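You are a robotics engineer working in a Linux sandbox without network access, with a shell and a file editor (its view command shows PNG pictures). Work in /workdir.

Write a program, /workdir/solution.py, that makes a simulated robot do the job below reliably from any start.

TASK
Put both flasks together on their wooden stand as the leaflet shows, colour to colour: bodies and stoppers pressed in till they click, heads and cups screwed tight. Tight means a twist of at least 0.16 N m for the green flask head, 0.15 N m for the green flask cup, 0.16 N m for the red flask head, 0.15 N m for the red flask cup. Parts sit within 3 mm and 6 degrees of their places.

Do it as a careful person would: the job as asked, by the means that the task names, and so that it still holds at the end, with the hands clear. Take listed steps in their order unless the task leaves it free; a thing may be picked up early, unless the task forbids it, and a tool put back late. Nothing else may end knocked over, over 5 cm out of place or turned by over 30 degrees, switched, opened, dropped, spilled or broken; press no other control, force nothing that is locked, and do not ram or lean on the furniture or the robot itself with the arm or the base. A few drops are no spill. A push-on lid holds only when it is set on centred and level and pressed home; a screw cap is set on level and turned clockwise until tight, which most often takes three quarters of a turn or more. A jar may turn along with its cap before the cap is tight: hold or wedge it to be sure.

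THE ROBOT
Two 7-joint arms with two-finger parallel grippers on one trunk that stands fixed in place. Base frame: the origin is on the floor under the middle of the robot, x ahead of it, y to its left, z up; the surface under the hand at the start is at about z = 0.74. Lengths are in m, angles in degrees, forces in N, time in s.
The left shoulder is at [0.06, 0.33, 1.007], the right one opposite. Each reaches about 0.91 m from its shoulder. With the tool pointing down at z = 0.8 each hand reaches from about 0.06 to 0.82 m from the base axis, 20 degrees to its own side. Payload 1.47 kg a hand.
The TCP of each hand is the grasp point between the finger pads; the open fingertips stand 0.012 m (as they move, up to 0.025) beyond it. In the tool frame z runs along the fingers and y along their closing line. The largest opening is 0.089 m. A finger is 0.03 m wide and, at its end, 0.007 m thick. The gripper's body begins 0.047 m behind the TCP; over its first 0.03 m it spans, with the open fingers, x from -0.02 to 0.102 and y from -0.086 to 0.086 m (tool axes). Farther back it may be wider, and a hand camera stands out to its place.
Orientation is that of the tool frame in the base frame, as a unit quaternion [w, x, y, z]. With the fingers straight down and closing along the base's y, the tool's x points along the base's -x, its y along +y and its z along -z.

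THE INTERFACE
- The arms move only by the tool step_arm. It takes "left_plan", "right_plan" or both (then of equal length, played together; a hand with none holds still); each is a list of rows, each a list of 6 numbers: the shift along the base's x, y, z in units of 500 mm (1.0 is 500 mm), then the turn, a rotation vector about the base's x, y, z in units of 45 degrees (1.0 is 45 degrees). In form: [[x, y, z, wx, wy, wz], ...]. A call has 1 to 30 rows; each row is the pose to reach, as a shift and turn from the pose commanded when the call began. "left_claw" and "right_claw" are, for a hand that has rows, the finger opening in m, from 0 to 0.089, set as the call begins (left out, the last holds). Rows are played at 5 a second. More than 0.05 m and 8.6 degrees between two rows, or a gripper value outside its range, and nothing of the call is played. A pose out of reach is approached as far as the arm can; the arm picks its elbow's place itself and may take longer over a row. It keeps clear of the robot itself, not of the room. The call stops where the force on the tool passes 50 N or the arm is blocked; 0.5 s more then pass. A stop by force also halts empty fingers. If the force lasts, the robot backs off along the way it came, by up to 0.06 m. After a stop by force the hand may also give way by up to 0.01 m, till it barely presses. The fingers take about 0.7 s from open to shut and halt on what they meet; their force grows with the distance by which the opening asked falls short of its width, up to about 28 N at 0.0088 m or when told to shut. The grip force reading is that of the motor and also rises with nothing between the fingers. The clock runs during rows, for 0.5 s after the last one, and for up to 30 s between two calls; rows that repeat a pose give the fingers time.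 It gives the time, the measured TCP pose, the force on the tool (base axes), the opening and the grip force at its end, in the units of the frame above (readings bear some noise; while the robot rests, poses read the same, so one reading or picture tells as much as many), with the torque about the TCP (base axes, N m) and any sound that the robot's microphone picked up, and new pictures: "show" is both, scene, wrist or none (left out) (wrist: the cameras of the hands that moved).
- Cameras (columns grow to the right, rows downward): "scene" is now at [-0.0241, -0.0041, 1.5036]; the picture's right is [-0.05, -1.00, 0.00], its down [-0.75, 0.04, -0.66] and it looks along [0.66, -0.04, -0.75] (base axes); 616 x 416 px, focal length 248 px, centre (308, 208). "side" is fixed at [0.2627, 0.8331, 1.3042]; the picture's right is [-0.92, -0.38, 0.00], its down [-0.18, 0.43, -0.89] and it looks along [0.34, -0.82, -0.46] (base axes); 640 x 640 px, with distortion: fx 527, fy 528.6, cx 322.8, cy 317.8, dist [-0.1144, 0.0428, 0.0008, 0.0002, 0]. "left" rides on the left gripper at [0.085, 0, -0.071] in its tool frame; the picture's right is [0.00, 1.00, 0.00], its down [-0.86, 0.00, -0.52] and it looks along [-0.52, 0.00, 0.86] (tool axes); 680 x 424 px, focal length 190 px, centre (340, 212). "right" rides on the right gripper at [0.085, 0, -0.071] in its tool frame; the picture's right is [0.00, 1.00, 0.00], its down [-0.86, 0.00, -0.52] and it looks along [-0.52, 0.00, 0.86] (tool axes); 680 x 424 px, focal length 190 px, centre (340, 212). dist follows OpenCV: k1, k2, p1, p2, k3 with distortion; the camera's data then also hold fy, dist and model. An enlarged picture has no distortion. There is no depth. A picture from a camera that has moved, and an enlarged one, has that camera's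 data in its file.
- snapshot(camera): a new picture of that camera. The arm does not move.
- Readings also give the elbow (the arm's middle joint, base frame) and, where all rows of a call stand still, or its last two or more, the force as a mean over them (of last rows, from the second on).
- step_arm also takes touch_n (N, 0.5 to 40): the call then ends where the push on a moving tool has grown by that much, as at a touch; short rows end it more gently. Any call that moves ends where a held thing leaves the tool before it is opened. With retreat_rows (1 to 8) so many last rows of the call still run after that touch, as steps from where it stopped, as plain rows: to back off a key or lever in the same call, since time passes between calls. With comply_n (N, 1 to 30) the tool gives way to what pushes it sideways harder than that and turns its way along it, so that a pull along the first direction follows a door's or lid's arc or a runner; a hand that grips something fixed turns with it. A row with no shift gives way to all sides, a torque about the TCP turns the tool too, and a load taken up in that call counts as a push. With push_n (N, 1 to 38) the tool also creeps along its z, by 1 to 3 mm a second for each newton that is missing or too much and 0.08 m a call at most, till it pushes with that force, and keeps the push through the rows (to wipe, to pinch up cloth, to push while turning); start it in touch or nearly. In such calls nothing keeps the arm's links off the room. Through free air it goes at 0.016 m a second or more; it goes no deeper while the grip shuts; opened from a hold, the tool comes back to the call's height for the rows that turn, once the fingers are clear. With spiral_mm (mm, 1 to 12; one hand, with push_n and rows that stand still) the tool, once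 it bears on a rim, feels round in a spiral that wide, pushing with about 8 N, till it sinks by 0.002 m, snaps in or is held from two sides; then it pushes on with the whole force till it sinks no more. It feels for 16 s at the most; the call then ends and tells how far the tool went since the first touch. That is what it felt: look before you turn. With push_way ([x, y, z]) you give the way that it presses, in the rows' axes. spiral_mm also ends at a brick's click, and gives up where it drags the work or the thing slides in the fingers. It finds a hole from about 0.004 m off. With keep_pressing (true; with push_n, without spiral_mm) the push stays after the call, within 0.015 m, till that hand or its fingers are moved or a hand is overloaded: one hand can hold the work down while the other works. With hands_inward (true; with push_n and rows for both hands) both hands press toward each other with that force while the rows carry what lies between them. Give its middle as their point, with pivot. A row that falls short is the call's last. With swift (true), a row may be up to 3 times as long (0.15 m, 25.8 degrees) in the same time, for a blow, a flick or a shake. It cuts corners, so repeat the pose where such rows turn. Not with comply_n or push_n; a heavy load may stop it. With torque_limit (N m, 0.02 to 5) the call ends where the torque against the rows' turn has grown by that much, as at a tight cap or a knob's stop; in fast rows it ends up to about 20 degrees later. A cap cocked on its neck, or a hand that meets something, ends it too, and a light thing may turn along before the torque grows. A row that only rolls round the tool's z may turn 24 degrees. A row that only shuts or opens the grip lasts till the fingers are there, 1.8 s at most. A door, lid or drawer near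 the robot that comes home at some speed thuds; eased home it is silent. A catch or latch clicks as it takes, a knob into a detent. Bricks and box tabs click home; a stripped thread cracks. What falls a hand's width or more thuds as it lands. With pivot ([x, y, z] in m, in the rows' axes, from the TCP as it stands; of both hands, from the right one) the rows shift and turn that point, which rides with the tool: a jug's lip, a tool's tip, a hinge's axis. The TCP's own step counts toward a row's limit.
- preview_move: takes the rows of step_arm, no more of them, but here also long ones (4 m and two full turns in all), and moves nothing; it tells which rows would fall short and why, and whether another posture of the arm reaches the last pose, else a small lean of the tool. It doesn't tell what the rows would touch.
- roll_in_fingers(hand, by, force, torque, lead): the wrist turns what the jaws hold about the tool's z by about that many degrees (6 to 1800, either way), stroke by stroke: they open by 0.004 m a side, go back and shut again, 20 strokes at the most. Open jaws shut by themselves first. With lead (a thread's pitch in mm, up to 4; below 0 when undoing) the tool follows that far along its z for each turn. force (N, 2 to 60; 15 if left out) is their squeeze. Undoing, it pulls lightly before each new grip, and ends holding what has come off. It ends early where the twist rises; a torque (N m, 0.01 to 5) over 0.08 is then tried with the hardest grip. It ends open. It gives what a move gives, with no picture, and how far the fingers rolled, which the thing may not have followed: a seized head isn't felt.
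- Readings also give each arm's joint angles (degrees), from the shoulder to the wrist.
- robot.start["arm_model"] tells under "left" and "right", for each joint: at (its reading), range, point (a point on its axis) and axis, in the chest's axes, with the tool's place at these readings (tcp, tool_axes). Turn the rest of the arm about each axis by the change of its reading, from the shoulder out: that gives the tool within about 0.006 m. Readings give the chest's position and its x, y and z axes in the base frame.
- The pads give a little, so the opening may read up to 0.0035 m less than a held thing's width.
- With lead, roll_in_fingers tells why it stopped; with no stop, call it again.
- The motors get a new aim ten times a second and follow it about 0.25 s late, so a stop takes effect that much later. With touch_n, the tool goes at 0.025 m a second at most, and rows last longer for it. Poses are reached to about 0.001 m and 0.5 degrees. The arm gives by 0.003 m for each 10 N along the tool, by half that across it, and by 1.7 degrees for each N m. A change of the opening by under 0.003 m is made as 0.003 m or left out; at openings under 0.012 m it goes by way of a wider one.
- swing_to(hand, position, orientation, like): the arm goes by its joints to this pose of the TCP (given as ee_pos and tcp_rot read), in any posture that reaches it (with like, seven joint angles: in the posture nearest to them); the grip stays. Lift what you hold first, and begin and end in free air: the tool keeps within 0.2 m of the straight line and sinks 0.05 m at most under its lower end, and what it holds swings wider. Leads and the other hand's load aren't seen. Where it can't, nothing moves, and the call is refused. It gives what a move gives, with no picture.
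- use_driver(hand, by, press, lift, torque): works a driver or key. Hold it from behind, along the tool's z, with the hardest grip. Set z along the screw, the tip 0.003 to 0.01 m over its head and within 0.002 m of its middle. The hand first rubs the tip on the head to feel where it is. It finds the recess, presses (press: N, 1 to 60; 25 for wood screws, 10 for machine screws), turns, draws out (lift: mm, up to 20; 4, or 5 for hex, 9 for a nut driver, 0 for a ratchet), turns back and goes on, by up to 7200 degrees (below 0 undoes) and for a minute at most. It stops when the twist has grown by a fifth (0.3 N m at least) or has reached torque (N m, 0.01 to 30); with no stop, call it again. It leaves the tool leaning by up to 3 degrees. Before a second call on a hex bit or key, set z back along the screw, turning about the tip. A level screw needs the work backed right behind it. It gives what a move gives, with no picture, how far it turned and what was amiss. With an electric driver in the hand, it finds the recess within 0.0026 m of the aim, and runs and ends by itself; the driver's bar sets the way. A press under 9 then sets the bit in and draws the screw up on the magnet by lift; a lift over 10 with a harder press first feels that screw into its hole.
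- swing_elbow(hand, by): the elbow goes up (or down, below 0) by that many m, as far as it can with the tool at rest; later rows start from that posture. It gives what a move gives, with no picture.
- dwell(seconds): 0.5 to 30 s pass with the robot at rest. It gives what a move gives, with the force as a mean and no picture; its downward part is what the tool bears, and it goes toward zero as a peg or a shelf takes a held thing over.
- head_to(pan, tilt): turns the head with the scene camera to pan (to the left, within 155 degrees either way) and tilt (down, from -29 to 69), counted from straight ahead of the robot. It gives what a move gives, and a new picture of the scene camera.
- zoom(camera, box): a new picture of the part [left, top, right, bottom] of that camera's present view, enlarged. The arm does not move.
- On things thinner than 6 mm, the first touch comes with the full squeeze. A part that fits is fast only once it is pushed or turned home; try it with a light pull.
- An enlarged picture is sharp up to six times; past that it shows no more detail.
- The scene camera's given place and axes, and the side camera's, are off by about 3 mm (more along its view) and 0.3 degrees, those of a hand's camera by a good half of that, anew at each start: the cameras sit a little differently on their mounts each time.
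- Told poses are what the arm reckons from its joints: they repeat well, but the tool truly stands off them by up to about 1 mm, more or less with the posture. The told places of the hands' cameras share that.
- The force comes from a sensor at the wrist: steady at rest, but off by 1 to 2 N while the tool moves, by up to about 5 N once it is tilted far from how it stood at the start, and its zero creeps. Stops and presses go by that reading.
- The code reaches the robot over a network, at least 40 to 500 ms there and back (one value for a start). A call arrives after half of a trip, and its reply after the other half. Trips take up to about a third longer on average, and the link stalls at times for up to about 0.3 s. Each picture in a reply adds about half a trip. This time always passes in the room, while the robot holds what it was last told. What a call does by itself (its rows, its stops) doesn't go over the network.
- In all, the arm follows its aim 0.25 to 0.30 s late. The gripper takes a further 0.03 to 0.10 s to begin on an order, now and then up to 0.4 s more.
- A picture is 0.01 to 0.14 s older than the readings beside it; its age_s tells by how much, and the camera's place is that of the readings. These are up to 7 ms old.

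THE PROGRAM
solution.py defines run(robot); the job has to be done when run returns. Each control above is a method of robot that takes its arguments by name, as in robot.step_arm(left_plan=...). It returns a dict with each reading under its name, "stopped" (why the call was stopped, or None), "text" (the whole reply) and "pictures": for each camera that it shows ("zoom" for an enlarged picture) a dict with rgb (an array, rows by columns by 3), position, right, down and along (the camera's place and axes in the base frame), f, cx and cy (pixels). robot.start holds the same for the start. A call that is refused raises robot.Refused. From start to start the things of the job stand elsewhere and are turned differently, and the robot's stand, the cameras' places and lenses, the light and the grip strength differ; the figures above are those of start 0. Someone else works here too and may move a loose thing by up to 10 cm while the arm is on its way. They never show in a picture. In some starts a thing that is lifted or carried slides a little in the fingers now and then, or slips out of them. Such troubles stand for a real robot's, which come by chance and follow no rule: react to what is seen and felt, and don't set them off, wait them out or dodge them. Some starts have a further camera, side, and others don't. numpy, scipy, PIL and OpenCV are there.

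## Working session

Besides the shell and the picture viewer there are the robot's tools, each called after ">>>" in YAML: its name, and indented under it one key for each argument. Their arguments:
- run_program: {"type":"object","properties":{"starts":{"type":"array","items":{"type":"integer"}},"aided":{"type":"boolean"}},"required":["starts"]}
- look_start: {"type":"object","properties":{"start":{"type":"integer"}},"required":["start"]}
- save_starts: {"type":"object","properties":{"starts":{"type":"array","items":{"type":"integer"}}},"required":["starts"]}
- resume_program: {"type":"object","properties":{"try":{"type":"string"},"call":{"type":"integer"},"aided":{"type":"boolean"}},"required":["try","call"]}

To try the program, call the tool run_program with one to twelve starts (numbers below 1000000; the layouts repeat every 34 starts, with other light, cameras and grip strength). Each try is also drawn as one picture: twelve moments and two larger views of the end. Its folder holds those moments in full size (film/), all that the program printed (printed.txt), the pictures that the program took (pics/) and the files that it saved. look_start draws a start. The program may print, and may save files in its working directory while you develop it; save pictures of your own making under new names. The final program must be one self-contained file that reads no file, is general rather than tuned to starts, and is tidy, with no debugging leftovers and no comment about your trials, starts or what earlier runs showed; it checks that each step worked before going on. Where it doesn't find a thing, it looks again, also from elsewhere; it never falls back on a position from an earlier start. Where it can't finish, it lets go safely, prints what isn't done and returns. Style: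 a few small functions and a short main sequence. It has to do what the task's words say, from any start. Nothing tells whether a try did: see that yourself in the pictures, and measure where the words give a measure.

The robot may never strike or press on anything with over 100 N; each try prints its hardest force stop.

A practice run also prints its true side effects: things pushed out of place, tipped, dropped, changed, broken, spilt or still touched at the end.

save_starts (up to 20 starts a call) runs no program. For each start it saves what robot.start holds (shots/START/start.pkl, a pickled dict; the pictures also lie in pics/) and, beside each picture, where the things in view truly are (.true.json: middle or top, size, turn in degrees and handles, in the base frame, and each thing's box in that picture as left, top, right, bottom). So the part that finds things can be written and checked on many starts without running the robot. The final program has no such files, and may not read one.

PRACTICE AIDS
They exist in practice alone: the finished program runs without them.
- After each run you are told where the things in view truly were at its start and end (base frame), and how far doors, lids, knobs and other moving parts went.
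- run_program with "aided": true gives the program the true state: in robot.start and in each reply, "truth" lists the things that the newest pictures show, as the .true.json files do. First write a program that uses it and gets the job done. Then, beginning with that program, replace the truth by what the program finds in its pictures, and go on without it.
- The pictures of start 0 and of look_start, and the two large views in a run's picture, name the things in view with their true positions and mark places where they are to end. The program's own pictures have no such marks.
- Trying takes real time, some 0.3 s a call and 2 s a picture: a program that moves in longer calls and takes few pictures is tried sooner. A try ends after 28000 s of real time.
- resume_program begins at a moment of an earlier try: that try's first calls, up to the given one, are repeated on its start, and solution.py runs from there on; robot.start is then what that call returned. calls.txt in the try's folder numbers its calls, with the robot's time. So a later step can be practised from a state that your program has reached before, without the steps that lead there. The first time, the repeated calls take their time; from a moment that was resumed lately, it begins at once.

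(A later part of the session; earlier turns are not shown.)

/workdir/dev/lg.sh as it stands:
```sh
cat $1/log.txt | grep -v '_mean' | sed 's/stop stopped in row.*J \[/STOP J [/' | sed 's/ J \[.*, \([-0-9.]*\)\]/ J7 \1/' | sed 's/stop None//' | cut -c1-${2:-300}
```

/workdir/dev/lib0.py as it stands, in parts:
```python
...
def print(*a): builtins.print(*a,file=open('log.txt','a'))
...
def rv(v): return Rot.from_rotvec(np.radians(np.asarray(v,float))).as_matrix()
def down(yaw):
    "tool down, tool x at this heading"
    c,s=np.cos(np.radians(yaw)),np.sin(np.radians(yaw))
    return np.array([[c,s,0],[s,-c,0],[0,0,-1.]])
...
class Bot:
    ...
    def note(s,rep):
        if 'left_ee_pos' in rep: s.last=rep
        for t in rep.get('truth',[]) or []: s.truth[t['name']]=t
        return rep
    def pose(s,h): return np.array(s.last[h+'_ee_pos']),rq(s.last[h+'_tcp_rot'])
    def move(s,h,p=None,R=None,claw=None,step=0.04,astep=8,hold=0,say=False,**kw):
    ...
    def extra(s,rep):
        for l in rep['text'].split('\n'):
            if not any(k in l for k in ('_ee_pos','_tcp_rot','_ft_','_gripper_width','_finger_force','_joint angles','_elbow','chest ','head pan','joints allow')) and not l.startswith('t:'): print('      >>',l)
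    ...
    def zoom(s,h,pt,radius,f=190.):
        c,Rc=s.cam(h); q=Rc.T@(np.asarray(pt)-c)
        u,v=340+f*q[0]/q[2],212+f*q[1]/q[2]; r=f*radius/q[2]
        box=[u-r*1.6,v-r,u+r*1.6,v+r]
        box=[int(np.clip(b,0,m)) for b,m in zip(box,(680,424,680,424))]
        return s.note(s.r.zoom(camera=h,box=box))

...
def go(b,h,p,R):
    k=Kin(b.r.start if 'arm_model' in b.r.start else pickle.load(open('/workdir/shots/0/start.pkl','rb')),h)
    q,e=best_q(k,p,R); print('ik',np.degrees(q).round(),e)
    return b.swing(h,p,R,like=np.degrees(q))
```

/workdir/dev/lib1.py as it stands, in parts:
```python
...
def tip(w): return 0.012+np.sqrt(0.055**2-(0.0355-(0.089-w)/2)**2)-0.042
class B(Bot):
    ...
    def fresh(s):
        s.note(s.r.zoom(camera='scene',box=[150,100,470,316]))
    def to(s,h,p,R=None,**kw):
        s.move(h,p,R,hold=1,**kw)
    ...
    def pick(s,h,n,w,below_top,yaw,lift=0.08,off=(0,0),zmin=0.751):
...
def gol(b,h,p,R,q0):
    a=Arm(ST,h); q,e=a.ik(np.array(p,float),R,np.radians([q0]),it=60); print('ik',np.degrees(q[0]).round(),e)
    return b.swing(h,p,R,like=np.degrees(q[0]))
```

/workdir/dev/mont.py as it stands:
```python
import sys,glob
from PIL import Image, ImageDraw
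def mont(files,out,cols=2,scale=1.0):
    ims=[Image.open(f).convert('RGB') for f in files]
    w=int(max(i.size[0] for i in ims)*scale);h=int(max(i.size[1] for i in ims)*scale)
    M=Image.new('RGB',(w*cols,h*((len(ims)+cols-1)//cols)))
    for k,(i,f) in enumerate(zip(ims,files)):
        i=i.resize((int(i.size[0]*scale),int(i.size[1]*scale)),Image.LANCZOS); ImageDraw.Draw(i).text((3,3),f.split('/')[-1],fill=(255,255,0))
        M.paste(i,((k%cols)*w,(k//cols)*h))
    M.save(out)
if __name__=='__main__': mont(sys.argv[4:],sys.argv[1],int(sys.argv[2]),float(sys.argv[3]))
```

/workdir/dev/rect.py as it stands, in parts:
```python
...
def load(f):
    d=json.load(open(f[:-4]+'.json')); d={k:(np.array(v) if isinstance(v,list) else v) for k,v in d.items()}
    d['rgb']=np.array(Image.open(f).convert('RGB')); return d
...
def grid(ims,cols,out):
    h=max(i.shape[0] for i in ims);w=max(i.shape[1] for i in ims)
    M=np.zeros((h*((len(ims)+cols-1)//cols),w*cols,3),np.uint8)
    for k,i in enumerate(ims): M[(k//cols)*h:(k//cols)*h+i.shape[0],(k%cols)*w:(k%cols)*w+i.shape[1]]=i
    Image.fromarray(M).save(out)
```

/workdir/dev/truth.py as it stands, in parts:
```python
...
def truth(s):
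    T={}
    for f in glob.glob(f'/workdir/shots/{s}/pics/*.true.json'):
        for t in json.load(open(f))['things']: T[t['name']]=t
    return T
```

```bash
cd /workdir; sh dev/lg.sh runs/015_start0 | cut -c1-240; ls runs/015_start0/pics | grep png; python3 dev/mont.py pics/m.png 3 0.8 $(ls runs/015_start0/pics/*.png | tail -11)
```

```text
right t 288.7 -> [ 0.6055 -0.1492  0.9806] err mm [-0.5 -0.2  0.6] deg 0.00 F [-0.1, 0.2, 0.0] T [-0.03, -0.01, 0.0] w 0.0659 0.1  J7 135.5
right t 290.8 -> [ 0.6063 -0.1489  0.9792] err mm [ 0.3  0.1 -0.8] deg 0.43 F [-0.1, 0.1, 0.2] T [-0.01, -0.02, 0.0] w 0.0659 0.0  J7 19.0
right t 292.9 -> [ 0.6065 -0.1492  0.9805] err mm [ 0.5 -0.2  0.5] deg 0.30 F [0.0, 0.3, 0.2] T [-0.05, -0.01, 0.0] w 0.0659 0.0  J7 -97.0
ik [ -17.  -16.   61.  147. -136.   50.  164.] [3.99457924e-16]
swing left t 296.8 [0.4996, 0.0496, 1.0195] [-13.3, -14.0, 57.9, 147.3, -135.8, 51.7, 163.1] None
ik [  16.   55.   49.  118. -149.   97.  139.] [3.46182069e-16]
swing left t 299.2 [0.5117, -0.1322, 0.8547] [18.0, 53.4, 46.9, 117.9, -148.2, 96.3, 140.2] None
left t 300.5 -> [ 0.5505 -0.1392  0.835 ] err mm [-0.4  0.1  0. ] deg 0.26 F [0.0, 0.3, 0.2] T [0.01, 0.03, -0.1] w 0.08 0.0  J7 139.7
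left t 303.7 -> [ 0.6    -0.1483  0.8355] err mm [-0.1 -0.3  0.5] deg 0.07 F [0.1, 0.4, -0.1] T [0.01, -0.01, -0.12] w 0.08 0.1  J7 138.0
left t 305.7 -> [ 0.6    -0.1481  0.8357] err mm [0.  0.2 0.2] deg 0.00 F [0.0, 0.2, -0.1] T [-0.01, -0.02, -0.11] w 0.0538 28.2  J7 138.0
bottom at 0.9527 [-54.0, -54.0, 145.0, 6.0, -90.0] [0.893, 0.931] [0.606, -0.15, 0.835] 0 L [0.0, 0.2, -0.1] [-0.01, -0.02, -0.11]
right t 307.0 -> [ 0.6058 -0.1487  0.9199] err mm [-0.2  0.3 -0.1] deg 0.00 F [-0.2, 0.2, -0.2] T [-0.03, -0.03, 0.0] w 0.0659 0.1  J7 -96.1
right t 308.3 -> [ 0.6058 -0.1487  0.9202] err mm [0.  0.  0.3] deg 0.00 F [-0.1, 0.0, 0.0] T [0.0, -0.01, 0.0] w 0.0538 27.9  J7 -96.1
right t 309.9 -> [ 0.6057 -0.1487  0.9202] err mm [-0.1  0.   0. ] deg 0.46 F [-0.1, -0.3, 0.0] T [-0.03, -0.03, 0.29] w 0.0538 27.7  J7 -88.8
bottom at 0.8924 [-62.0, -62.0, 144.0, 6.0, -90.0] [0.893, 0.931] [0.606, -0.15, 0.835] 0 L [-0.1, 0.6, -0.1] [-0.04, -0.04, -0.37]
right t 311.2 -> [ 0.6057 -0.1486  0.9201] err mm [ 0.   0.1 -0.1] deg 0.53 F [-0.2, 0.1, 0.2] T [-0.02, -0.02, 0.52] w 0.0538 27.1  J7 -81.7
bottom at 0.8923 [-68.0, -68.0, 144.0, 5.0, -90.0] [0.893, 0.931] [0.606, -0.15, 0.835] 0 L [-0.1, 0.4, -0.1] [0.01, -0.03, -0.63]
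right t 312.4 -> [ 0.6057 -0.1486  0.9202] err mm [0.  0.  0.1] deg 1.06 F [-0.2, 0.1, 0.1] T [-0.01, -0.03, 0.0] w 0.0656 0.2  J7 -80.7
right t 313.9 -> [ 0.6059 -0.1487  1.0104] err mm [-0.1  0.3  0.4] deg 0.16 F [-0.2, 0.2, 0.0] T [-0.04, -0.03, 0.0] w 0.0656 0.0  J7 -81.6
bottom at 0.9826 [-67.0, -67.0, 145.0, 6.0, -90.0] [0.893, 0.931] [0.606, -0.15, 0.835] 0 L [0.0, 0.2, 0.1] [0.02, 0.01, -0.07]
right t 317.7 -> [ 0.6996 -0.2804  0.9791] err mm [-0.4 -0.4 -0.9] deg 0.20 F [-0.2, 0.4, -0.1] T [-0.05, -0.02, -0.01] w 0.0656 0.1  J7 3.8
right t 319.6 -> [ 0.7068 -0.2888  0.8266] err mm [ 0.8  0.2 -0.4] deg 0.20 F [0.1, 0.2, 0.0] T [-0.02, 0.02, 0.0] w 0.0435 0.1  J7 2.7
right t 320.8 -> [ 0.7052 -0.289   0.7975] err mm [-0.8  0.   0.5] deg 0.36 F [0.0, 0.3, 0.1] T [-0.05, -0.01, 0.0] w 0.0435 0.0  J7 2.7
right t 322.3 -> [ 0.7061 -0.2889  0.7829] err mm [0.1 0.1 0.1] deg 0.49 F [-0.1, 0.3, -0.1] T [-0.04, -0.03, 0.0] w 0.0435 0.0  J7 2.2
right t 323.8 -> [ 0.7062 -0.289   0.783 ] err mm [ 0.1 -0.1  0.1] deg 0.00 F [0.0, 0.4, 0.0] T [-0.06, 0.0, -0.01] w 0.0275 28.1  J7 2.2
right t 325.8 -> [ 0.7059 -0.2894  0.9833] err mm [-0.1 -0.4  0.5] deg 0.00 F [0.0, 0.2, -0.1] T [-0.02, -0.01, 0.0] w 0.0275 27.6  J7 2.6
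   TRUE red spout stopper [0.706, -0.289, 0.958] 31.0 0 [0.949, 0.967]
d 0.03400000000000003
right t 327.6 -> [ 0.6057 -0.1494  0.9831] err mm [-0.3  0.6 -0.9] deg 0.46 F [-0.1, 0.1, 0.0] T [0.0, -0.02, 0.01] w 0.0275 28.5  J7 -0.2
right t 328.9 -> [ 0.6059 -0.1506  0.9694] err mm [-0.1 -0.6  0.4] deg 0.00 F [0.0, 0.3, -0.1] T [-0.05, 0.01, 0.0] w 0.0275 27.9  J7 -0.2
right t 330.5 -> [ 0.6063 -0.1496  0.9579] err mm [ 0.3  0.4 13.9] deg 0.00 F [-0.1, 0.3, 1.0] T [-0.02, -0.01, 0.01] w 0.0275 27.7 STOP J7 -0.1
      >> stopped in row 1 (right hand): the force on the tool changed by as much as was asked; the commanded pose now lies on the row's line, as far along as the tool got
bottom at 0.9239 [50.0, -67.0, 145.0, 6.0, -90.0] [0.924, 0.942] [0.606, -0.15, 0.835] 0 L [-0.3, -0.1, -0.3] [0.0, -0.05, -0.05]
right t 332.6 -> [ 0.6067 -0.1495  0.9577] err mm [ 0.4  0.1 -0.2] deg 0.32 F [-1.1, 0.7, 7.2] T [-0.02, 0.06, 0.0] w 0.0275 27.9  J7 -0.2
bottom at 0.9237 [50.0, -67.0, 145.0, 6.0, -90.0] [0.923, 0.942] [0.606, -0.15, 0.835] 0 L [0.7, 0.1, -0.2] [0.03, 0.01, -0.09]
right t 334.6 -> [ 0.6074 -0.1493  0.9574] err mm [ 0.7  0.2 -0.3] deg 0.23 F [-3.0, -0.1, 13.7] T [-0.04, 0.13, 0.0] w 0.0275 28.1  J7 -0.1
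bottom at 0.9234 [50.0, -67.0, 145.0, 6.0, -90.0] [0.923, 0.942] [0.607, -0.149, 0.835] 0 L [2.3, 0.3, -0.2] [-0.02, 0.11, -0.07]
right t 336.7 -> [ 0.608  -0.1486  0.9571] err mm [ 0.6  0.7 -0.3] deg 0.36 F [-4.6, -1.1, 20.0] T [-0.06, 0.17, -0.02] w 0.0275 27.8  J7 0.0
bottom at 0.9231 [50.0, -67.0, 145.0, 6.0, -90.0] [0.923, 0.941] [0.607, -0.149, 0.835] 0 L [2.7, 0.7, -0.2] [-0.1, 0.22, -0.06]
right t 339.1 -> [ 0.6072 -0.1491  0.958 ] err mm [-0.8 -0.5  0.9] deg 0.11 F [-0.3, 0.1, 0.0] T [-0.02, -0.04, -0.01] w 0.0451 0.1  J7 0.0
right t 340.4 -> [ 0.6056 -0.1513  1.0047] err mm [ -0.4  -1.3 -15.3] deg 0.47 F [-0.1, 0.3, -0.1] T [-0.04, -0.01, 0.0] w 0.0451 0.1  J7 -0.5
bottom at 0.9707 [49.0, -67.0, 145.0, 6.0, -90.0] [0.924, 0.942] [0.606, -0.149, 0.835] 0 L [-0.2, 0.3, -0.2] [0.02, -0.05, -0.08]
225_right.png
226_zoom.png
233_left.png
235_side.png
240_side.png
241_scene.png
246_zoom.png
248_right.png
251_right.png
257_zoom.png
265_zoom.png
```

View /workdir/pics/m.png

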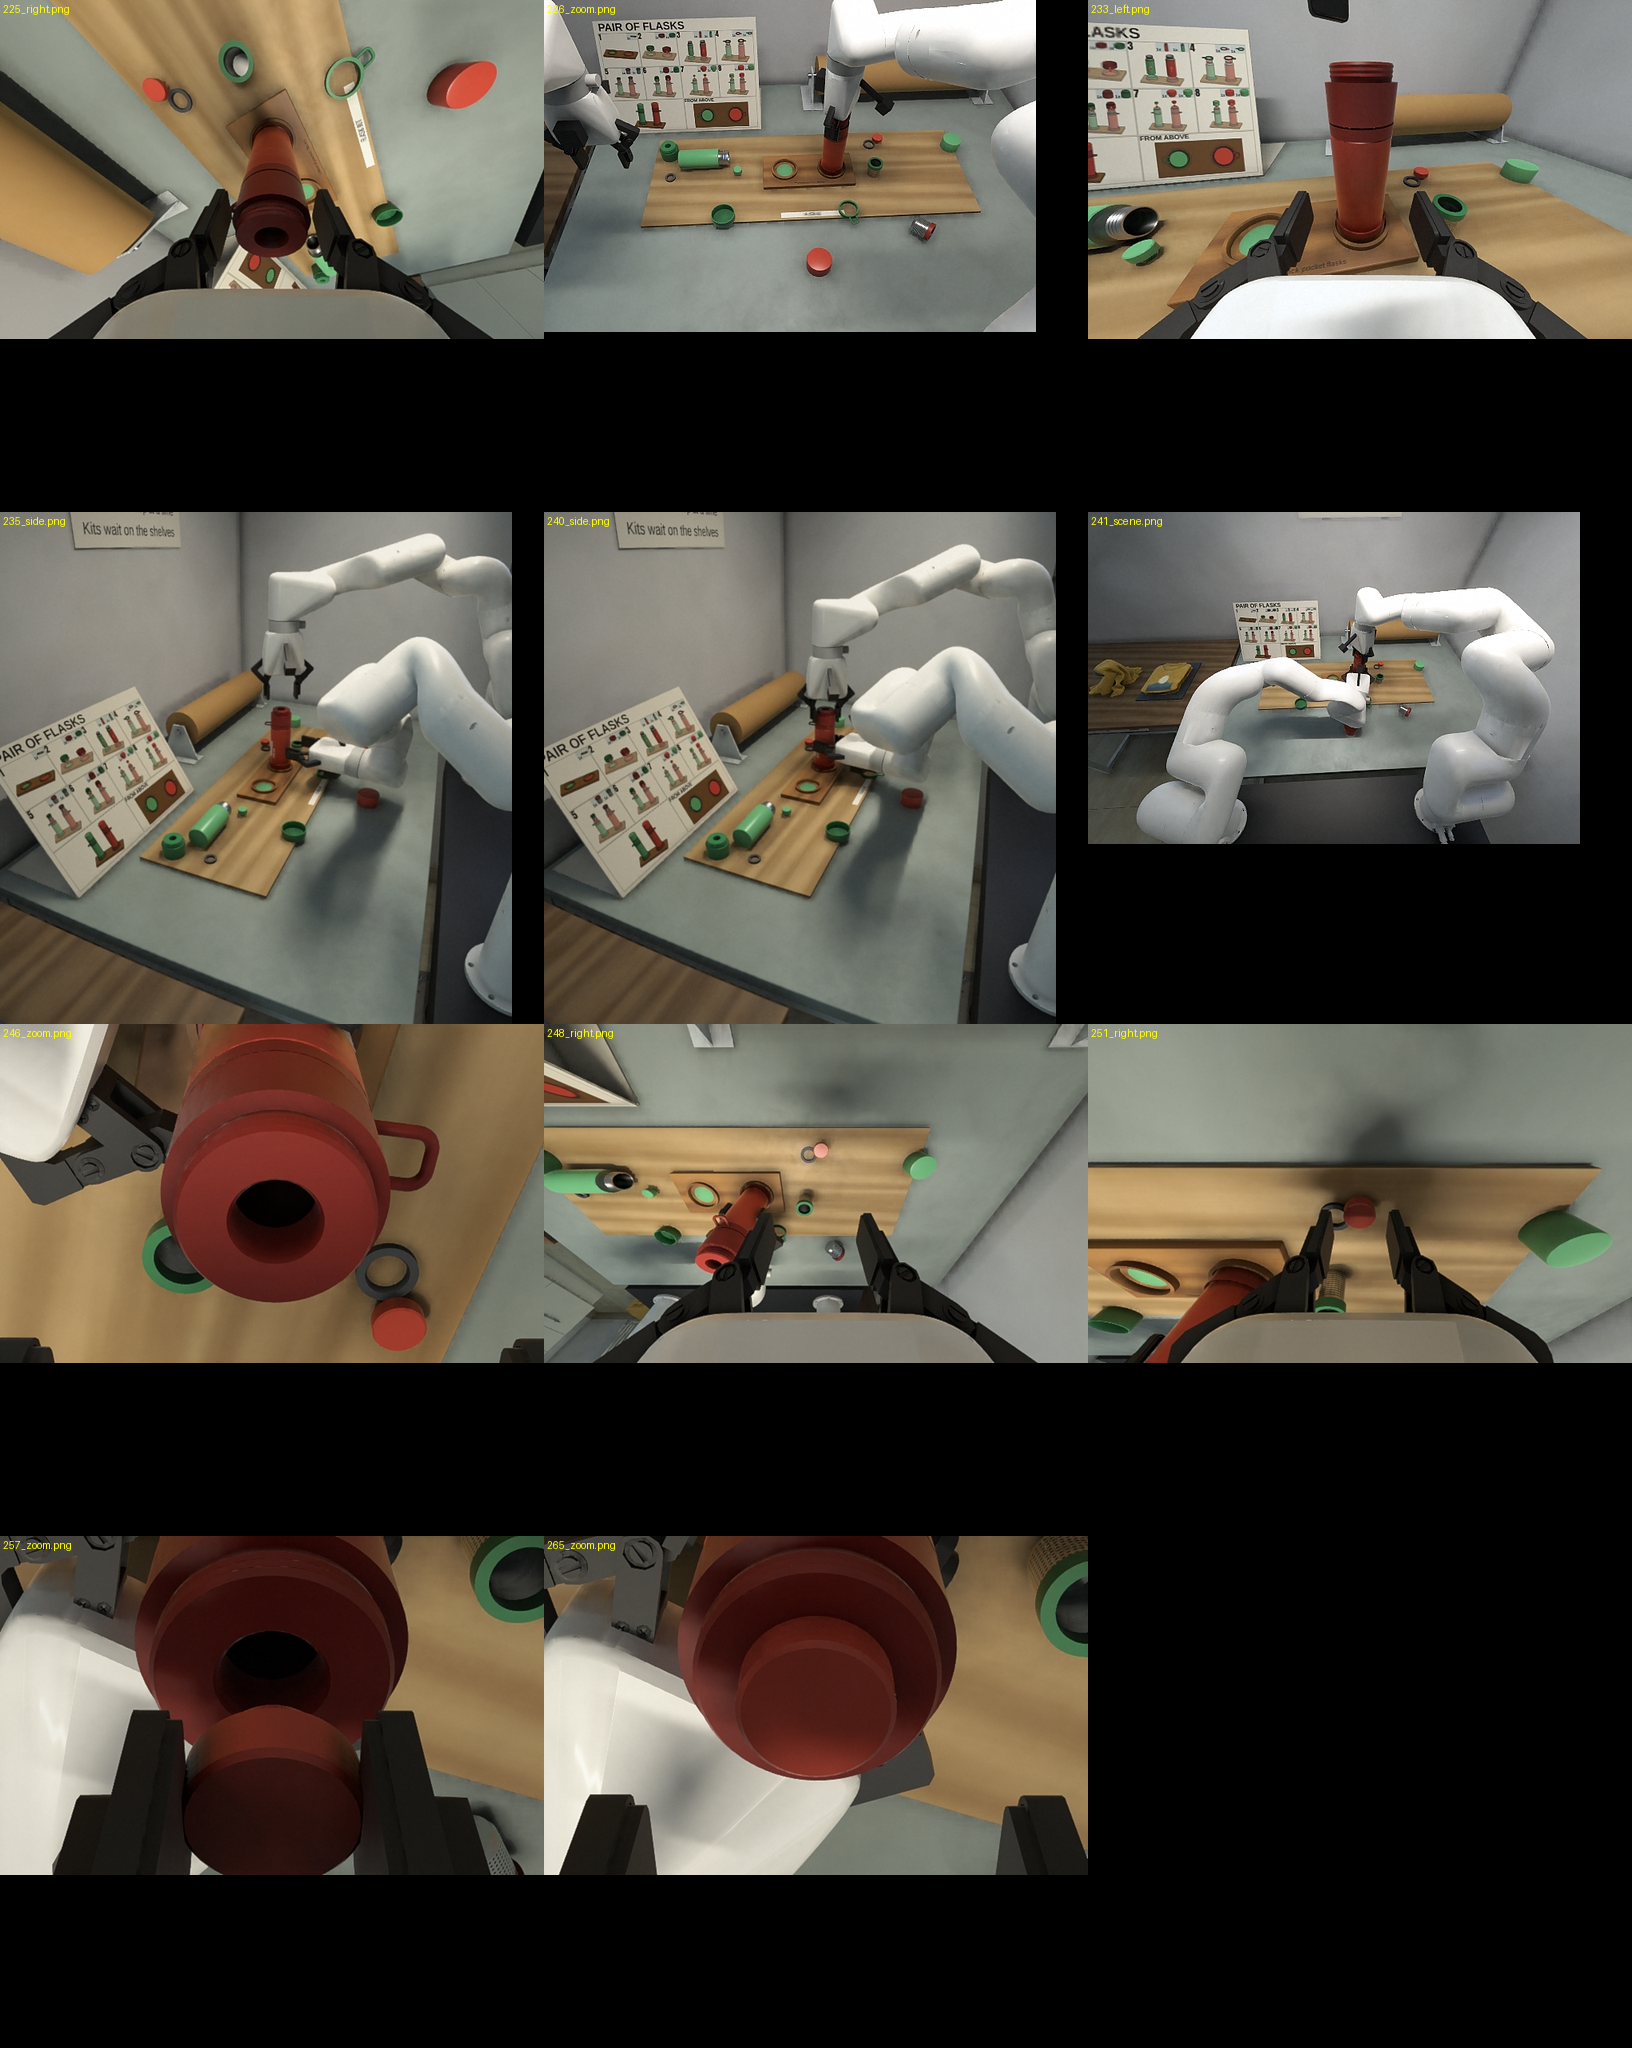

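```bash
cd /workdir; tail -1 runs/015_start0/calls.txt; cat > solution.py <<'EOF'
import sys,os,time; sys.path.insert(0,'/workdir/dev')
from lib1 import *
def run(robot):
    b=B(robot); h='right'; d=0.0278
    b.note(robot.snapshot(camera=h)); b.fresh()
    def info(n='red flask head'): 
        print('bottom at %.4f'%(b.pose(h)[0][2]-d),[ (b.truth[n]['yaw']) for n in (n,'red flask head','red flask body','red carry ring','flask stand')],b.truth[n]['foot_top_z'],b.truth['red flask body']['centre'],b.truth['red flask body']['tilt'],'L',b.last['left_ft_force'],b.last['left_ft_torque'])
    S=lambda z: np.r_[0.606,-0.1495,z]
    d=tip(0)+0.018
    b.to(h,S(0.947+tip(0)),claw=0.0); b.move(h,S(0.93+tip(0)),touch_n=3); info('red spout stopper')
    for k in range(7):
        r=b.note(robot.step_arm(right_plan=[[-0.0004,-0.00015,-0.002,0,0,0],[-0.0008,-0.0003,-0.004,0,0,0]])); print(r['right_ee_pos'],r['right_ft_force']); b.extra(r); info('red spout stopper')
        if 'heard' in r['text'] or r['right_ft_force'][2]>40: break
    b.note(robot.step_arm(right_plan=[[0.002,0,0.04,0,0,0]])); b.to(h,S(1.0)); info('red spout stopper'); b.zoom('left',S(0.92),0.04)
    # fine moves
    for dx in (0.3,0.3,0.3,-0.3,-0.3,-0.3,1,-1,0.5,0.5,0,0):
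        r=b.note(robot.step_arm(right_plan=[[dx/500,0,0,0,0,0]]*2)); print(dx,r['right_ee_pos'],r['right_tcp_rot'])
    for dx in (-3,-3,3,3,-10,10):
        r=b.note(robot.step_arm(right_plan=[[0,0,dx/500,0,0,0]]*2)); print('z',dx,r['right_ee_pos'],r['right_tcp_rot'])
    b.move('left',claw=0.08,hold=1); p,R=b.pose('left'); b.move('left',p-R[:,2]*0.08); JL=b.last['left_joint angles']; PL=b.pose('left')[0]
    gol(b,'left',[0.5,0.05,1.02],R,JL); JH=b.last['left_joint angles']; go(b,'left',[0.45,0.3,1.0],down(0))
    b.to(h,[0.4,-0.2,1.0],down(0))
    d=b.pick(h,'red flask cup',0.054,0.022,0,lift=0.22)
    b.to(h,S(0.955+d),down(20)); b.zoom(h,S(0.95),0.04)
    gol(b,'left',[0.5,0.05,1.02],R,JH); gol(b,'left',PL,R,JL); b.move('left',p-R[:,2]*0.02,R); b.move('left',p,R,touch_n=4); b.move('left',claw=0,hold=1)
    b.to(h,S(0.945+d)); b.move(h,S(0.91+d),touch_n=3); info('red flask cup'); b.zoom('left',S(0.92),0.04)
    for k in range(6):
        r=b.note(robot.roll_in_fingers(hand=h,by=360,force=15,torque=0.25,lead=3)); print(r['t'],r['right_ee_pos'],r['right_ft_force'],r['right_ft_torque'],r['right_joint angles'],r['stopped']); b.extra(r); info('red flask cup')
        if r['stopped']: break
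    b.zoom('left',S(0.92),0.04)
    b.move(h,claw=0,hold=1)
    for k in range(6):
        r=b.move(h,None,rv([0,0,-2.5])@b.pose(h)[1],hold=1); info('red flask cup')
        if abs(r['right_ft_torque'][2])>0.4: break
EOF
```

```text
224 340.5 s zoom
```

>>> resume_program:
  try: "015_start0"
  call: 224
  aided: true

```text
start 0: the program ran to its end; ended at 476 s after 60 calls; force stops 0; side effects: vf body b is still touched; vf cup b is still touched; picture: runs/016_start0/film.png
truly, at the start (base frame, m): green flask boot middle [0.475, 0.119, 0.759], turned -178.0 degrees; green carry ring middle [0.474, -0.177, 0.753], turned -163.0 degrees; small tea strainer middle [0.59, -0.255, 0.771], turned -94.0 degrees; red flask boot middle [0.549, -0.356, 0.759], turned -126.0 degrees; red carry ring middle [0.463, 0.245, 0.754], turned -3.0 degrees; large tea strainer middle [0.676, 0.391, 0.762], turned -140.0 degrees; green flask body middle [0.631, 0.175, 0.773], turned -76.0 degrees; green flask head middle [0.682, 0.271, 0.768], turned -123.0 degrees; green spout stopper middle [0.61, 0.09, 0.758], turned 104.0 degrees; green flask cup middle [0.676, -0.482, 0.764], turned 57.0 degrees; red flask body middle [0.7, -0.092, 0.82], turned -4.0 degrees; red flask head middle [0.706, -0.179, 0.768], turned -25.0 degrees; red spout stopper middle [0.706, -0.289, 0.758], turned 31.0 degrees; red flask cup middle [0.718, 0.097, 0.764], turned 119.0 degrees; flask stand middle [0.603, -0.09, 0.758], turned -90.0 degrees; flask kit board middle [0.603, -0.09, 0.747], turned -90.0 degrees
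truly, at the end (base frame, m): green flask boot middle [0.475, 0.119, 0.759], turned -178.0 degrees; green carry ring middle [0.474, -0.177, 0.753], turned -163.0 degrees; small tea strainer middle [0.59, -0.255, 0.771], turned -94.0 degrees; red flask boot middle [0.606, -0.15, 0.771], turned -21.0 degrees; red carry ring middle [0.614, -0.149, 0.887], turned 4.0 degrees; large tea strainer middle [0.419, -0.332, 0.76], turned -49.0 degrees; green flask body middle [0.645, 0.175, 0.773], turned 1.0 degrees; green flask head middle [0.682, 0.271, 0.768], turned -123.0 degrees; green spout stopper middle [0.61, 0.09, 0.758], turned 105.0 degrees; green flask cup middle [0.676, -0.482, 0.764], turned 57.0 degrees; red flask body middle [0.606, -0.15, 0.835], turned 142.0 degrees; red flask head middle [0.605, -0.15, 0.912], turned -69.0 degrees; red flask cup middle [0.605, -0.15, 0.935], turned 118.0 degrees; flask stand middle [0.606, -0.089, 0.758], turned -90.0 degrees; flask kit board middle [0.603, -0.09, 0.747], turned -90.0 degrees
```

```bash
cd /workdir; sh dev/lg.sh runs/016_start0 | cut -c1-260; python3 dev/mont.py pics/m.png 3 0.8 $(ls runs/016_start0/pics/*.png | tail -5)
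```

```text
right t 341.6 -> [ 0.6059 -0.15    0.9707] err mm [-0.1 -0.5 -0.6] deg 0.49 F [-0.1, 0.1, 0.1] T [-0.02, 0.0, 0.0] w 0.0 22.7  J7 0.0
right t 342.9 -> [ 0.6059 -0.1501  0.9664] err mm [-0.1 -0.6 12.1] deg 0.11 F [-0.4, 0.3, 1.0] T [-0.04, -0.02, 0.0] w 0.0 22.5 STOP J7 0.0
      >> stopped in row 1 (right hand): the force on the tool changed by as much as was asked; the commanded pose now lies on the row's line, as far along as the tool got
bottom at 0.9241 [49.0, -67.0, 145.0, 6.0, -90.0] [0.924, 0.942] [0.606, -0.149, 0.835] 0 L [-0.1, 0.0, 0.4] [0.01, -0.02, -0.05]
[0.6061, -0.15, 0.9663] [-0.6, 0.0, 3.2]
bottom at 0.9240 [49.0, -67.0, 145.0, 6.0, -90.0] [0.924, 0.942] [0.606, -0.149, 0.835] 0 L [0.2, 0.1, 0.1] [-0.02, -0.01, -0.06]
[0.6058, -0.1499, 0.9661] [-0.6, -0.1, 5.9]
bottom at 0.9238 [49.0, -67.0, 145.0, 6.0, -90.0] [0.924, 0.942] [0.606, -0.149, 0.835] 0 L [0.0, 0.4, -0.2] [-0.03, -0.04, -0.06]
[0.606, -0.1497, 0.966] [-1.0, -0.4, 8.4]
bottom at 0.9237 [49.0, -67.0, 145.0, 6.0, -90.0] [0.923, 0.942] [0.606, -0.149, 0.835] 0 L [0.5, 0.4, -0.4] [-0.05, -0.04, -0.05]
[0.6058, -0.1501, 0.9659] [-0.9, 0.1, 10.9]
bottom at 0.9236 [49.0, -67.0, 145.0, 6.0, -90.0] [0.923, 0.942] [0.606, -0.149, 0.835] 0 L [0.7, 0.2, -0.3] [-0.01, -0.04, -0.04]
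[0.606, -0.1498, 0.9658] [-1.3, -0.6, 13.5]
bottom at 0.9235 [49.0, -67.0, 145.0, 6.0, -90.0] [0.923, 0.942] [0.606, -0.149, 0.835] 0 L [1.0, 0.4, -0.4] [-0.05, 0.01, -0.03]
[0.6062, -0.1501, 0.9658] [-1.6, -0.3, 14.7]
bottom at 0.9235 [49.0, -67.0, 145.0, 6.0, -90.0] [0.923, 0.941] [0.607, -0.149, 0.835] 0 L [1.3, 0.4, -0.2] [-0.02, 0.04, -0.04]
[0.6059, -0.15, 0.9657] [-1.3, -0.5, 17.0]
bottom at 0.9234 [49.0, -67.0, 145.0, 6.0, -90.0] [0.923, 0.941] [0.606, -0.149, 0.835] 0 L [1.1, 0.7, -0.3] [-0.03, -0.01, -0.06]
right t 352.6 -> [ 0.606  -0.1494  1.    ] err mm [0.  0.1 0. ] deg 0.00 F [-0.1, 0.3, 0.2] T [-0.05, -0.02, -0.01] w 0.0 23.2  J7 -0.1
bottom at 0.9577 [50.0, -67.0, 145.0, 6.0, -90.0] [0.924, 0.942] [0.606, -0.15, 0.835] 0 L [-0.3, -0.4, 0.3] [0.0, 0.02, -0.05]
0.3 [0.6059, -0.1495, 0.9996] [0.003, 0.985, 0.171, 0.0]
0.3 [0.6067, -0.1493, 0.9995] [0.003, 0.985, 0.171, 0.0]
0.3 [0.6067, -0.1493, 0.9995] [0.003, 0.985, 0.171, 0.0]
-0.3 [0.6067, -0.1493, 0.9995] [0.003, 0.985, 0.171, 0.0]
-0.3 [0.6067, -0.1493, 0.9995] [0.003, 0.985, 0.171, 0.0]
-0.3 [0.6056, -0.1492, 0.9995] [0.003, 0.985, 0.171, 0.0]
1 [0.6066, -0.1494, 0.9997] [0.003, 0.985, 0.171, 0.0]
-1 [0.6054, -0.1491, 0.9998] [0.003, 0.985, 0.171, 0.0]
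0.5 [0.6067, -0.1494, 0.9997] [0.003, 0.985, 0.171, 0.0]
0.5 [0.6066, -0.1494, 0.9997] [0.003, 0.985, 0.171, 0.0]
0 [0.6066, -0.1494, 0.9997] [0.003, 0.985, 0.171, 0.0]
0 [0.6066, -0.1494, 0.9997] [0.003, 0.985, 0.171, 0.0]
z -3 [0.607, -0.1494, 0.9964] [0.003, 0.985, 0.171, 0.0]
z -3 [0.6067, -0.1491, 0.9935] [0.003, 0.985, 0.171, 0.0]
z 3 [0.6069, -0.1492, 0.9965] [0.003, 0.985, 0.171, 0.0]
z 3 [0.6067, -0.1493, 0.9997] [0.003, 0.985, 0.171, 0.0]
z -10 [0.607, -0.1491, 0.9898] [0.003, 0.985, 0.171, 0.0]
z 10 [0.6066, -0.1491, 0.9995] [0.003, 0.985, 0.171, 0.0]
left t 373.9 -> [ 0.6007 -0.1482  0.8361] err mm [0. 0. 0.] deg 0.08 F [0.0, -0.2, -0.2] T [0.01, -0.03, -0.04] w 0.08 0.0  J7 137.8
left t 375.1 -> [ 0.5219 -0.1343  0.836 ] err mm [ 0.   0.1 -0.1] deg 0.16 F [0.4, 0.2, -0.9] T [0.0, -0.14, -0.1] w 0.08 0.0  J7 141.4
ik [ -18.  -16.   62.  147. -136.   49.  165.] [4.70350309e-16]
swing left t 377.5 [0.4998, 0.0504, 1.0197] [-18.6, -16.7, 62.5, 147.0, -136.2, 49.2, 165.3] None
ik [  4. -16.   0. 128.   0.  68.   4.] 2.990257666480187e-16
swing left t 381.6 [0.45, 0.3, 1.0002] [1.9, -16.5, 2.2, 128.4, 0.9, 67.8, 3.8] None
right t 383.9 -> [ 0.3996 -0.2002  0.9994] err mm [-0.4 -0.2 -0.6] deg 0.11 F [-0.1, 0.2, 0.2] T [-0.02, -0.02, 0.0] w 0.0 22.7  J7 18.8
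right t 386.1 -> [ 0.3505 -0.0907  0.8307] err mm [0.5 0.3 0.7] deg 0.16 F [-0.1, 0.3, 0.2] T [-0.03, -0.02, 0.0] w 0.0701 0.2  J7 37.5
right t 387.2 -> [ 0.3501 -0.0909  0.7998] err mm [ 0.1  0.1 -0.2] deg 0.16 F [-0.1, 0.3, 0.2] T [-0.03, -0.02, 0.0] w 0.0701 0.0  J7 39.5
right t 389.2 -> [ 0.3494 -0.0914  0.7734] err mm [-0.6 -0.4  0.4] deg 0.16 F [-0.2, 0.4, 0.0] T [-0.05, -0.04, 0.0] w 0.0701 0.1  J7 42.2
right t 390.7 -> [ 0.3494 -0.0918  0.7732] err mm [ 0.  -0.4 -0.2] deg 0.46 F [-0.2, 0.4, 0.1] T [-0.05, -0.05, 0.0] w 0.0531 27.6  J7 42.5
right t 392.8 -> [ 0.3503 -0.0909  0.9932] err mm [0.3 0.1 0.2] deg 0.00 F [-0.2, 0.3, -0.2] T [-0.05, -0.03, 0.0] w 0.0531 27.8  J7 34.3
   TRUE red flask cup [0.351, -0.091, 0.975] 100.0 0 [0.96, 0.99]
d 0.03320000000000001
right t 395.1 -> [ 0.6065 -0.1494  0.988 ] err mm [ 0.5  0.1 -0.2] deg 0.35 F [-0.4, 0.4, -0.2] T [-0.04, -0.06, 0.0] w 0.0531 27.5  J7 0.3
ik [ -19.  -17.   63.  147. -136.   49.  165.] [5.50535846e-16]
swing left t 399.3 [0.5002, 0.0497, 1.0201] [-14.6, -14.7, 58.8, 147.1, -136.2, 50.7, 163.6] None
ik [  20.   56.   44.  115. -149.   95.  141.] [4.35777148e-16]
swing left t 401.6 [0.522, -0.1346, 0.8354] [20.7, 55.3, 43.3, 114.8, -148.5, 94.9, 141.6] None
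left t 402.7 -> [ 0.581  -0.1445  0.8365] err mm [0.  0.3 0.4] deg 0.19 F [-0.4, 0.4, -0.2] T [0.01, -0.04, -0.1] w 0.08 0.0  J7 139.5
left t 404.1 -> [ 0.6004 -0.1477  0.8361] err mm [-0.3  0.5  0. ] deg 0.08 F [-0.4, 0.2, -0.3] T [0.0, -0.05, -0.06] w 0.08 0.1  J7 138.7
left t 405.6 -> [ 0.6003 -0.1477  0.8362] err mm [-0.1  0.   0.1] deg 0.08 F [-0.4, 0.2, -0.4] T [0.0, -0.06, -0.07] w 0.0538 27.7  J7 138.8
right t 406.7 -> [ 0.6065 -0.1492  0.9781] err mm [ 0.5  0.3 -0.1] deg 0.00 F [-0.4, 0.6, -0.1] T [-0.08, -0.07, 0.0] w 0.0531 27.3  J7 0.4
right t 408.5 -> [ 0.6057 -0.1492  0.959 ] err mm [-0.3  0.3 15.8] deg 0.16 F [-1.0, 0.3, 0.6] T [0.02, 0.01, 0.0] w 0.0531 28.0 STOP J7 0.4
      >> stopped in row 1 (right hand): the force on the tool changed by as much as was asked; the commanded pose now lies on the row's line, as far along as the tool got
bottom at 0.9258 [121.0, -67.0, 145.0, 6.0, -90.0] [0.926, 0.956] [0.606, -0.149, 0.835] 0 L [0.0, 0.4, -0.3] [-0.07, 0.01, -0.12]
436.8 [0.6059, -0.1493, 0.9564] [-0.3, 0.6, 0.3] [-0.07, -0.05, -0.01] [11.5, 21.2, 8.2, 91.2, -3.2, 68.1, 0.3] None
      >> fingers rolled: 360.0
      >> strokes: 4
bottom at 0.9232 [121.0, -67.0, 145.0, 6.0, -90.0] [0.923, 0.953] [0.606, -0.149, 0.835] 0 L [-0.2, 0.5, -0.2] [-0.01, -0.02, -0.13]
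471.9 [0.6061, -0.1491, 0.954] [-0.3, 0.7, 0.0] [-0.09, -0.05, 0.0] [11.5, 22.0, 8.4, 90.3, -3.5, 69.1, -1.2] the twist at the wrist rose to the torque asked for
      >> fingers rolled: 341.0
      >> strokes: 5
      >> stopped: the twist at the wrist rose to the torque asked for
bottom at 0.9208 [120.0, -68.0, 143.0, 5.0, -90.0] [0.92, 0.95] [0.606, -0.149, 0.835] 0 L [-0.2, -0.4, 0.5] [-0.03, 0.08, -0.04]
right t 474.0 -> [ 0.606  -0.149   0.9541] err mm [-0.1  0.1  0.1] deg 0.00 F [-0.5, 0.7, 0.0] T [-0.09, -0.08, 0.0] w 0.0531 27.5  J7 -1.2
right t 475.1 -> [ 0.606  -0.1491  0.9541] err mm [ 0.  -0.1  0. ] deg 0.53 F [-0.5, 0.3, 0.3] T [-0.11, -0.07, 0.33] w 0.0531 27.4  J7 0.8
bottom at 0.9209 [118.0, -69.0, 143.0, 5.0, -90.0] [0.92, 0.95] [0.606, -0.15, 0.835] 0 L [0.2, 0.2, 0.2] [-0.06, 0.02, -0.43]
right t 476.1 -> [ 0.6062 -0.149   0.9541] err mm [0.2 0.1 0. ] deg 0.54 F [0.1, 0.5, 0.1] T [-0.11, -0.1, 0.54] w 0.0531 27.0  J7 2.6
bottom at 0.9209 [118.0, -69.0, 142.0, 4.0, -90.0] [0.92, 0.95] [0.606, -0.15, 0.835] 0 L [-0.5, 0.3, 0.4] [-0.05, -0.04, -0.62]
```

View /workdir/pics/m.png

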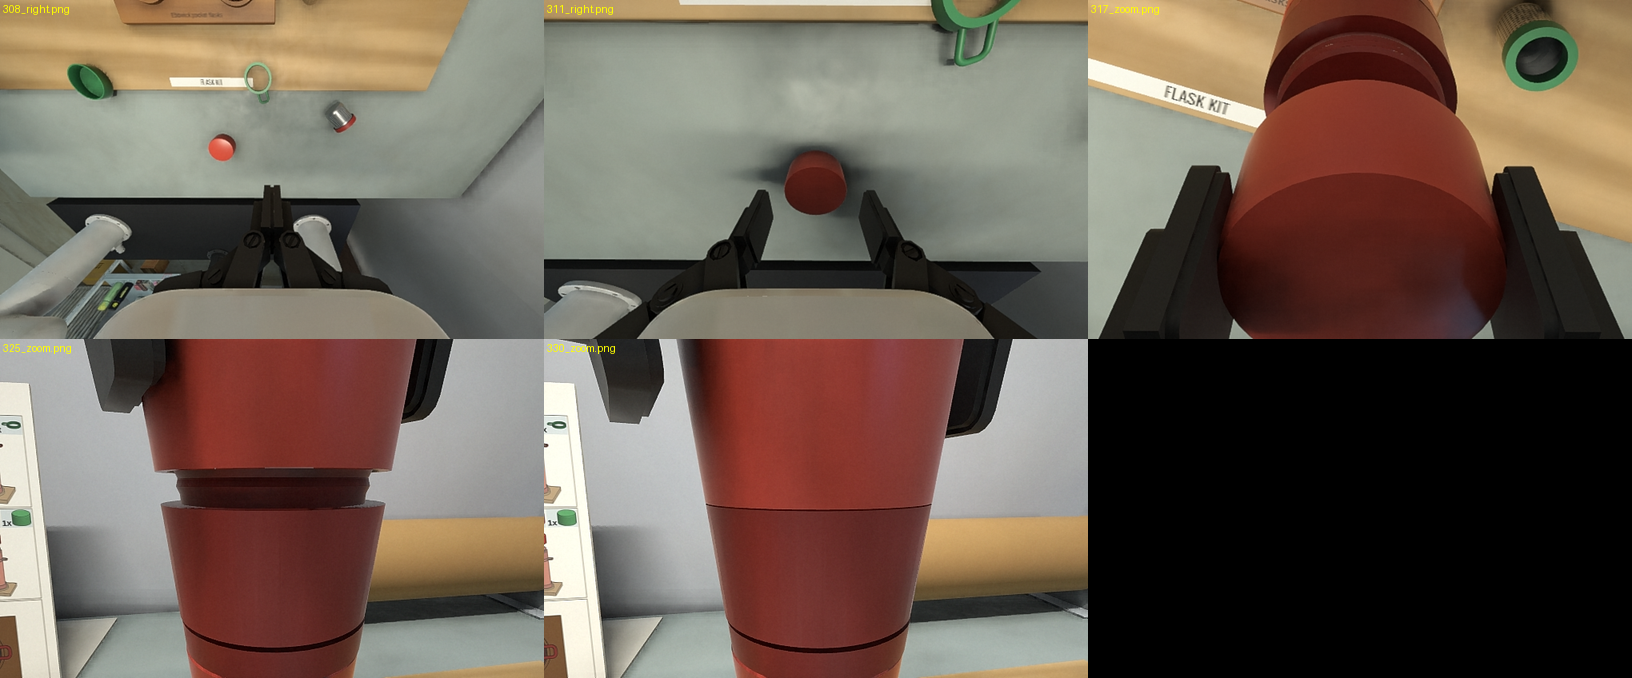

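```bash
cd /workdir; cat > /tmp/v.py <<'EOF'
import sys,pickle; sys.path.insert(0,'/workdir/dev')
from rect import *
for s in (37,):
    d=pickle.load(open(f'runs/009_start{s}/survey.pkl','rb'))
    for h,p,_ in d['pics']: print(h,p['f'],p['position'],p['rgb'].shape)
    grid([p['rgb'] for h,p,_ in d['pics']],3,'pics/m.png')
EOF
python3 /tmp/v.py
```

```text
left 569.9 [0.55   0.4501 1.1997] (424, 680, 3)
left 569.9 [0.5501 0.4502 1.1997] (424, 680, 3)
right 569.9 [ 0.5489 -0.4505  1.2006] (424, 680, 3)
right 569.9 [ 0.549  -0.4505  1.2007] (424, 680, 3)
left 569.9 [0.5507 0.1488 1.1997] (424, 680, 3)
left 569.9 [0.5504 0.1494 1.2   ] (424, 680, 3)
left 189.5 [0.5504 0.1496 1.2   ] (424, 680, 3)
right 569.9 [ 0.5494 -0.1483  1.2008] (424, 680, 3)
right 569.9 [ 0.5493 -0.1486  1.2006] (424, 680, 3)
right 189.5 [ 0.5493 -0.1488  1.2007] (424, 680, 3)
```

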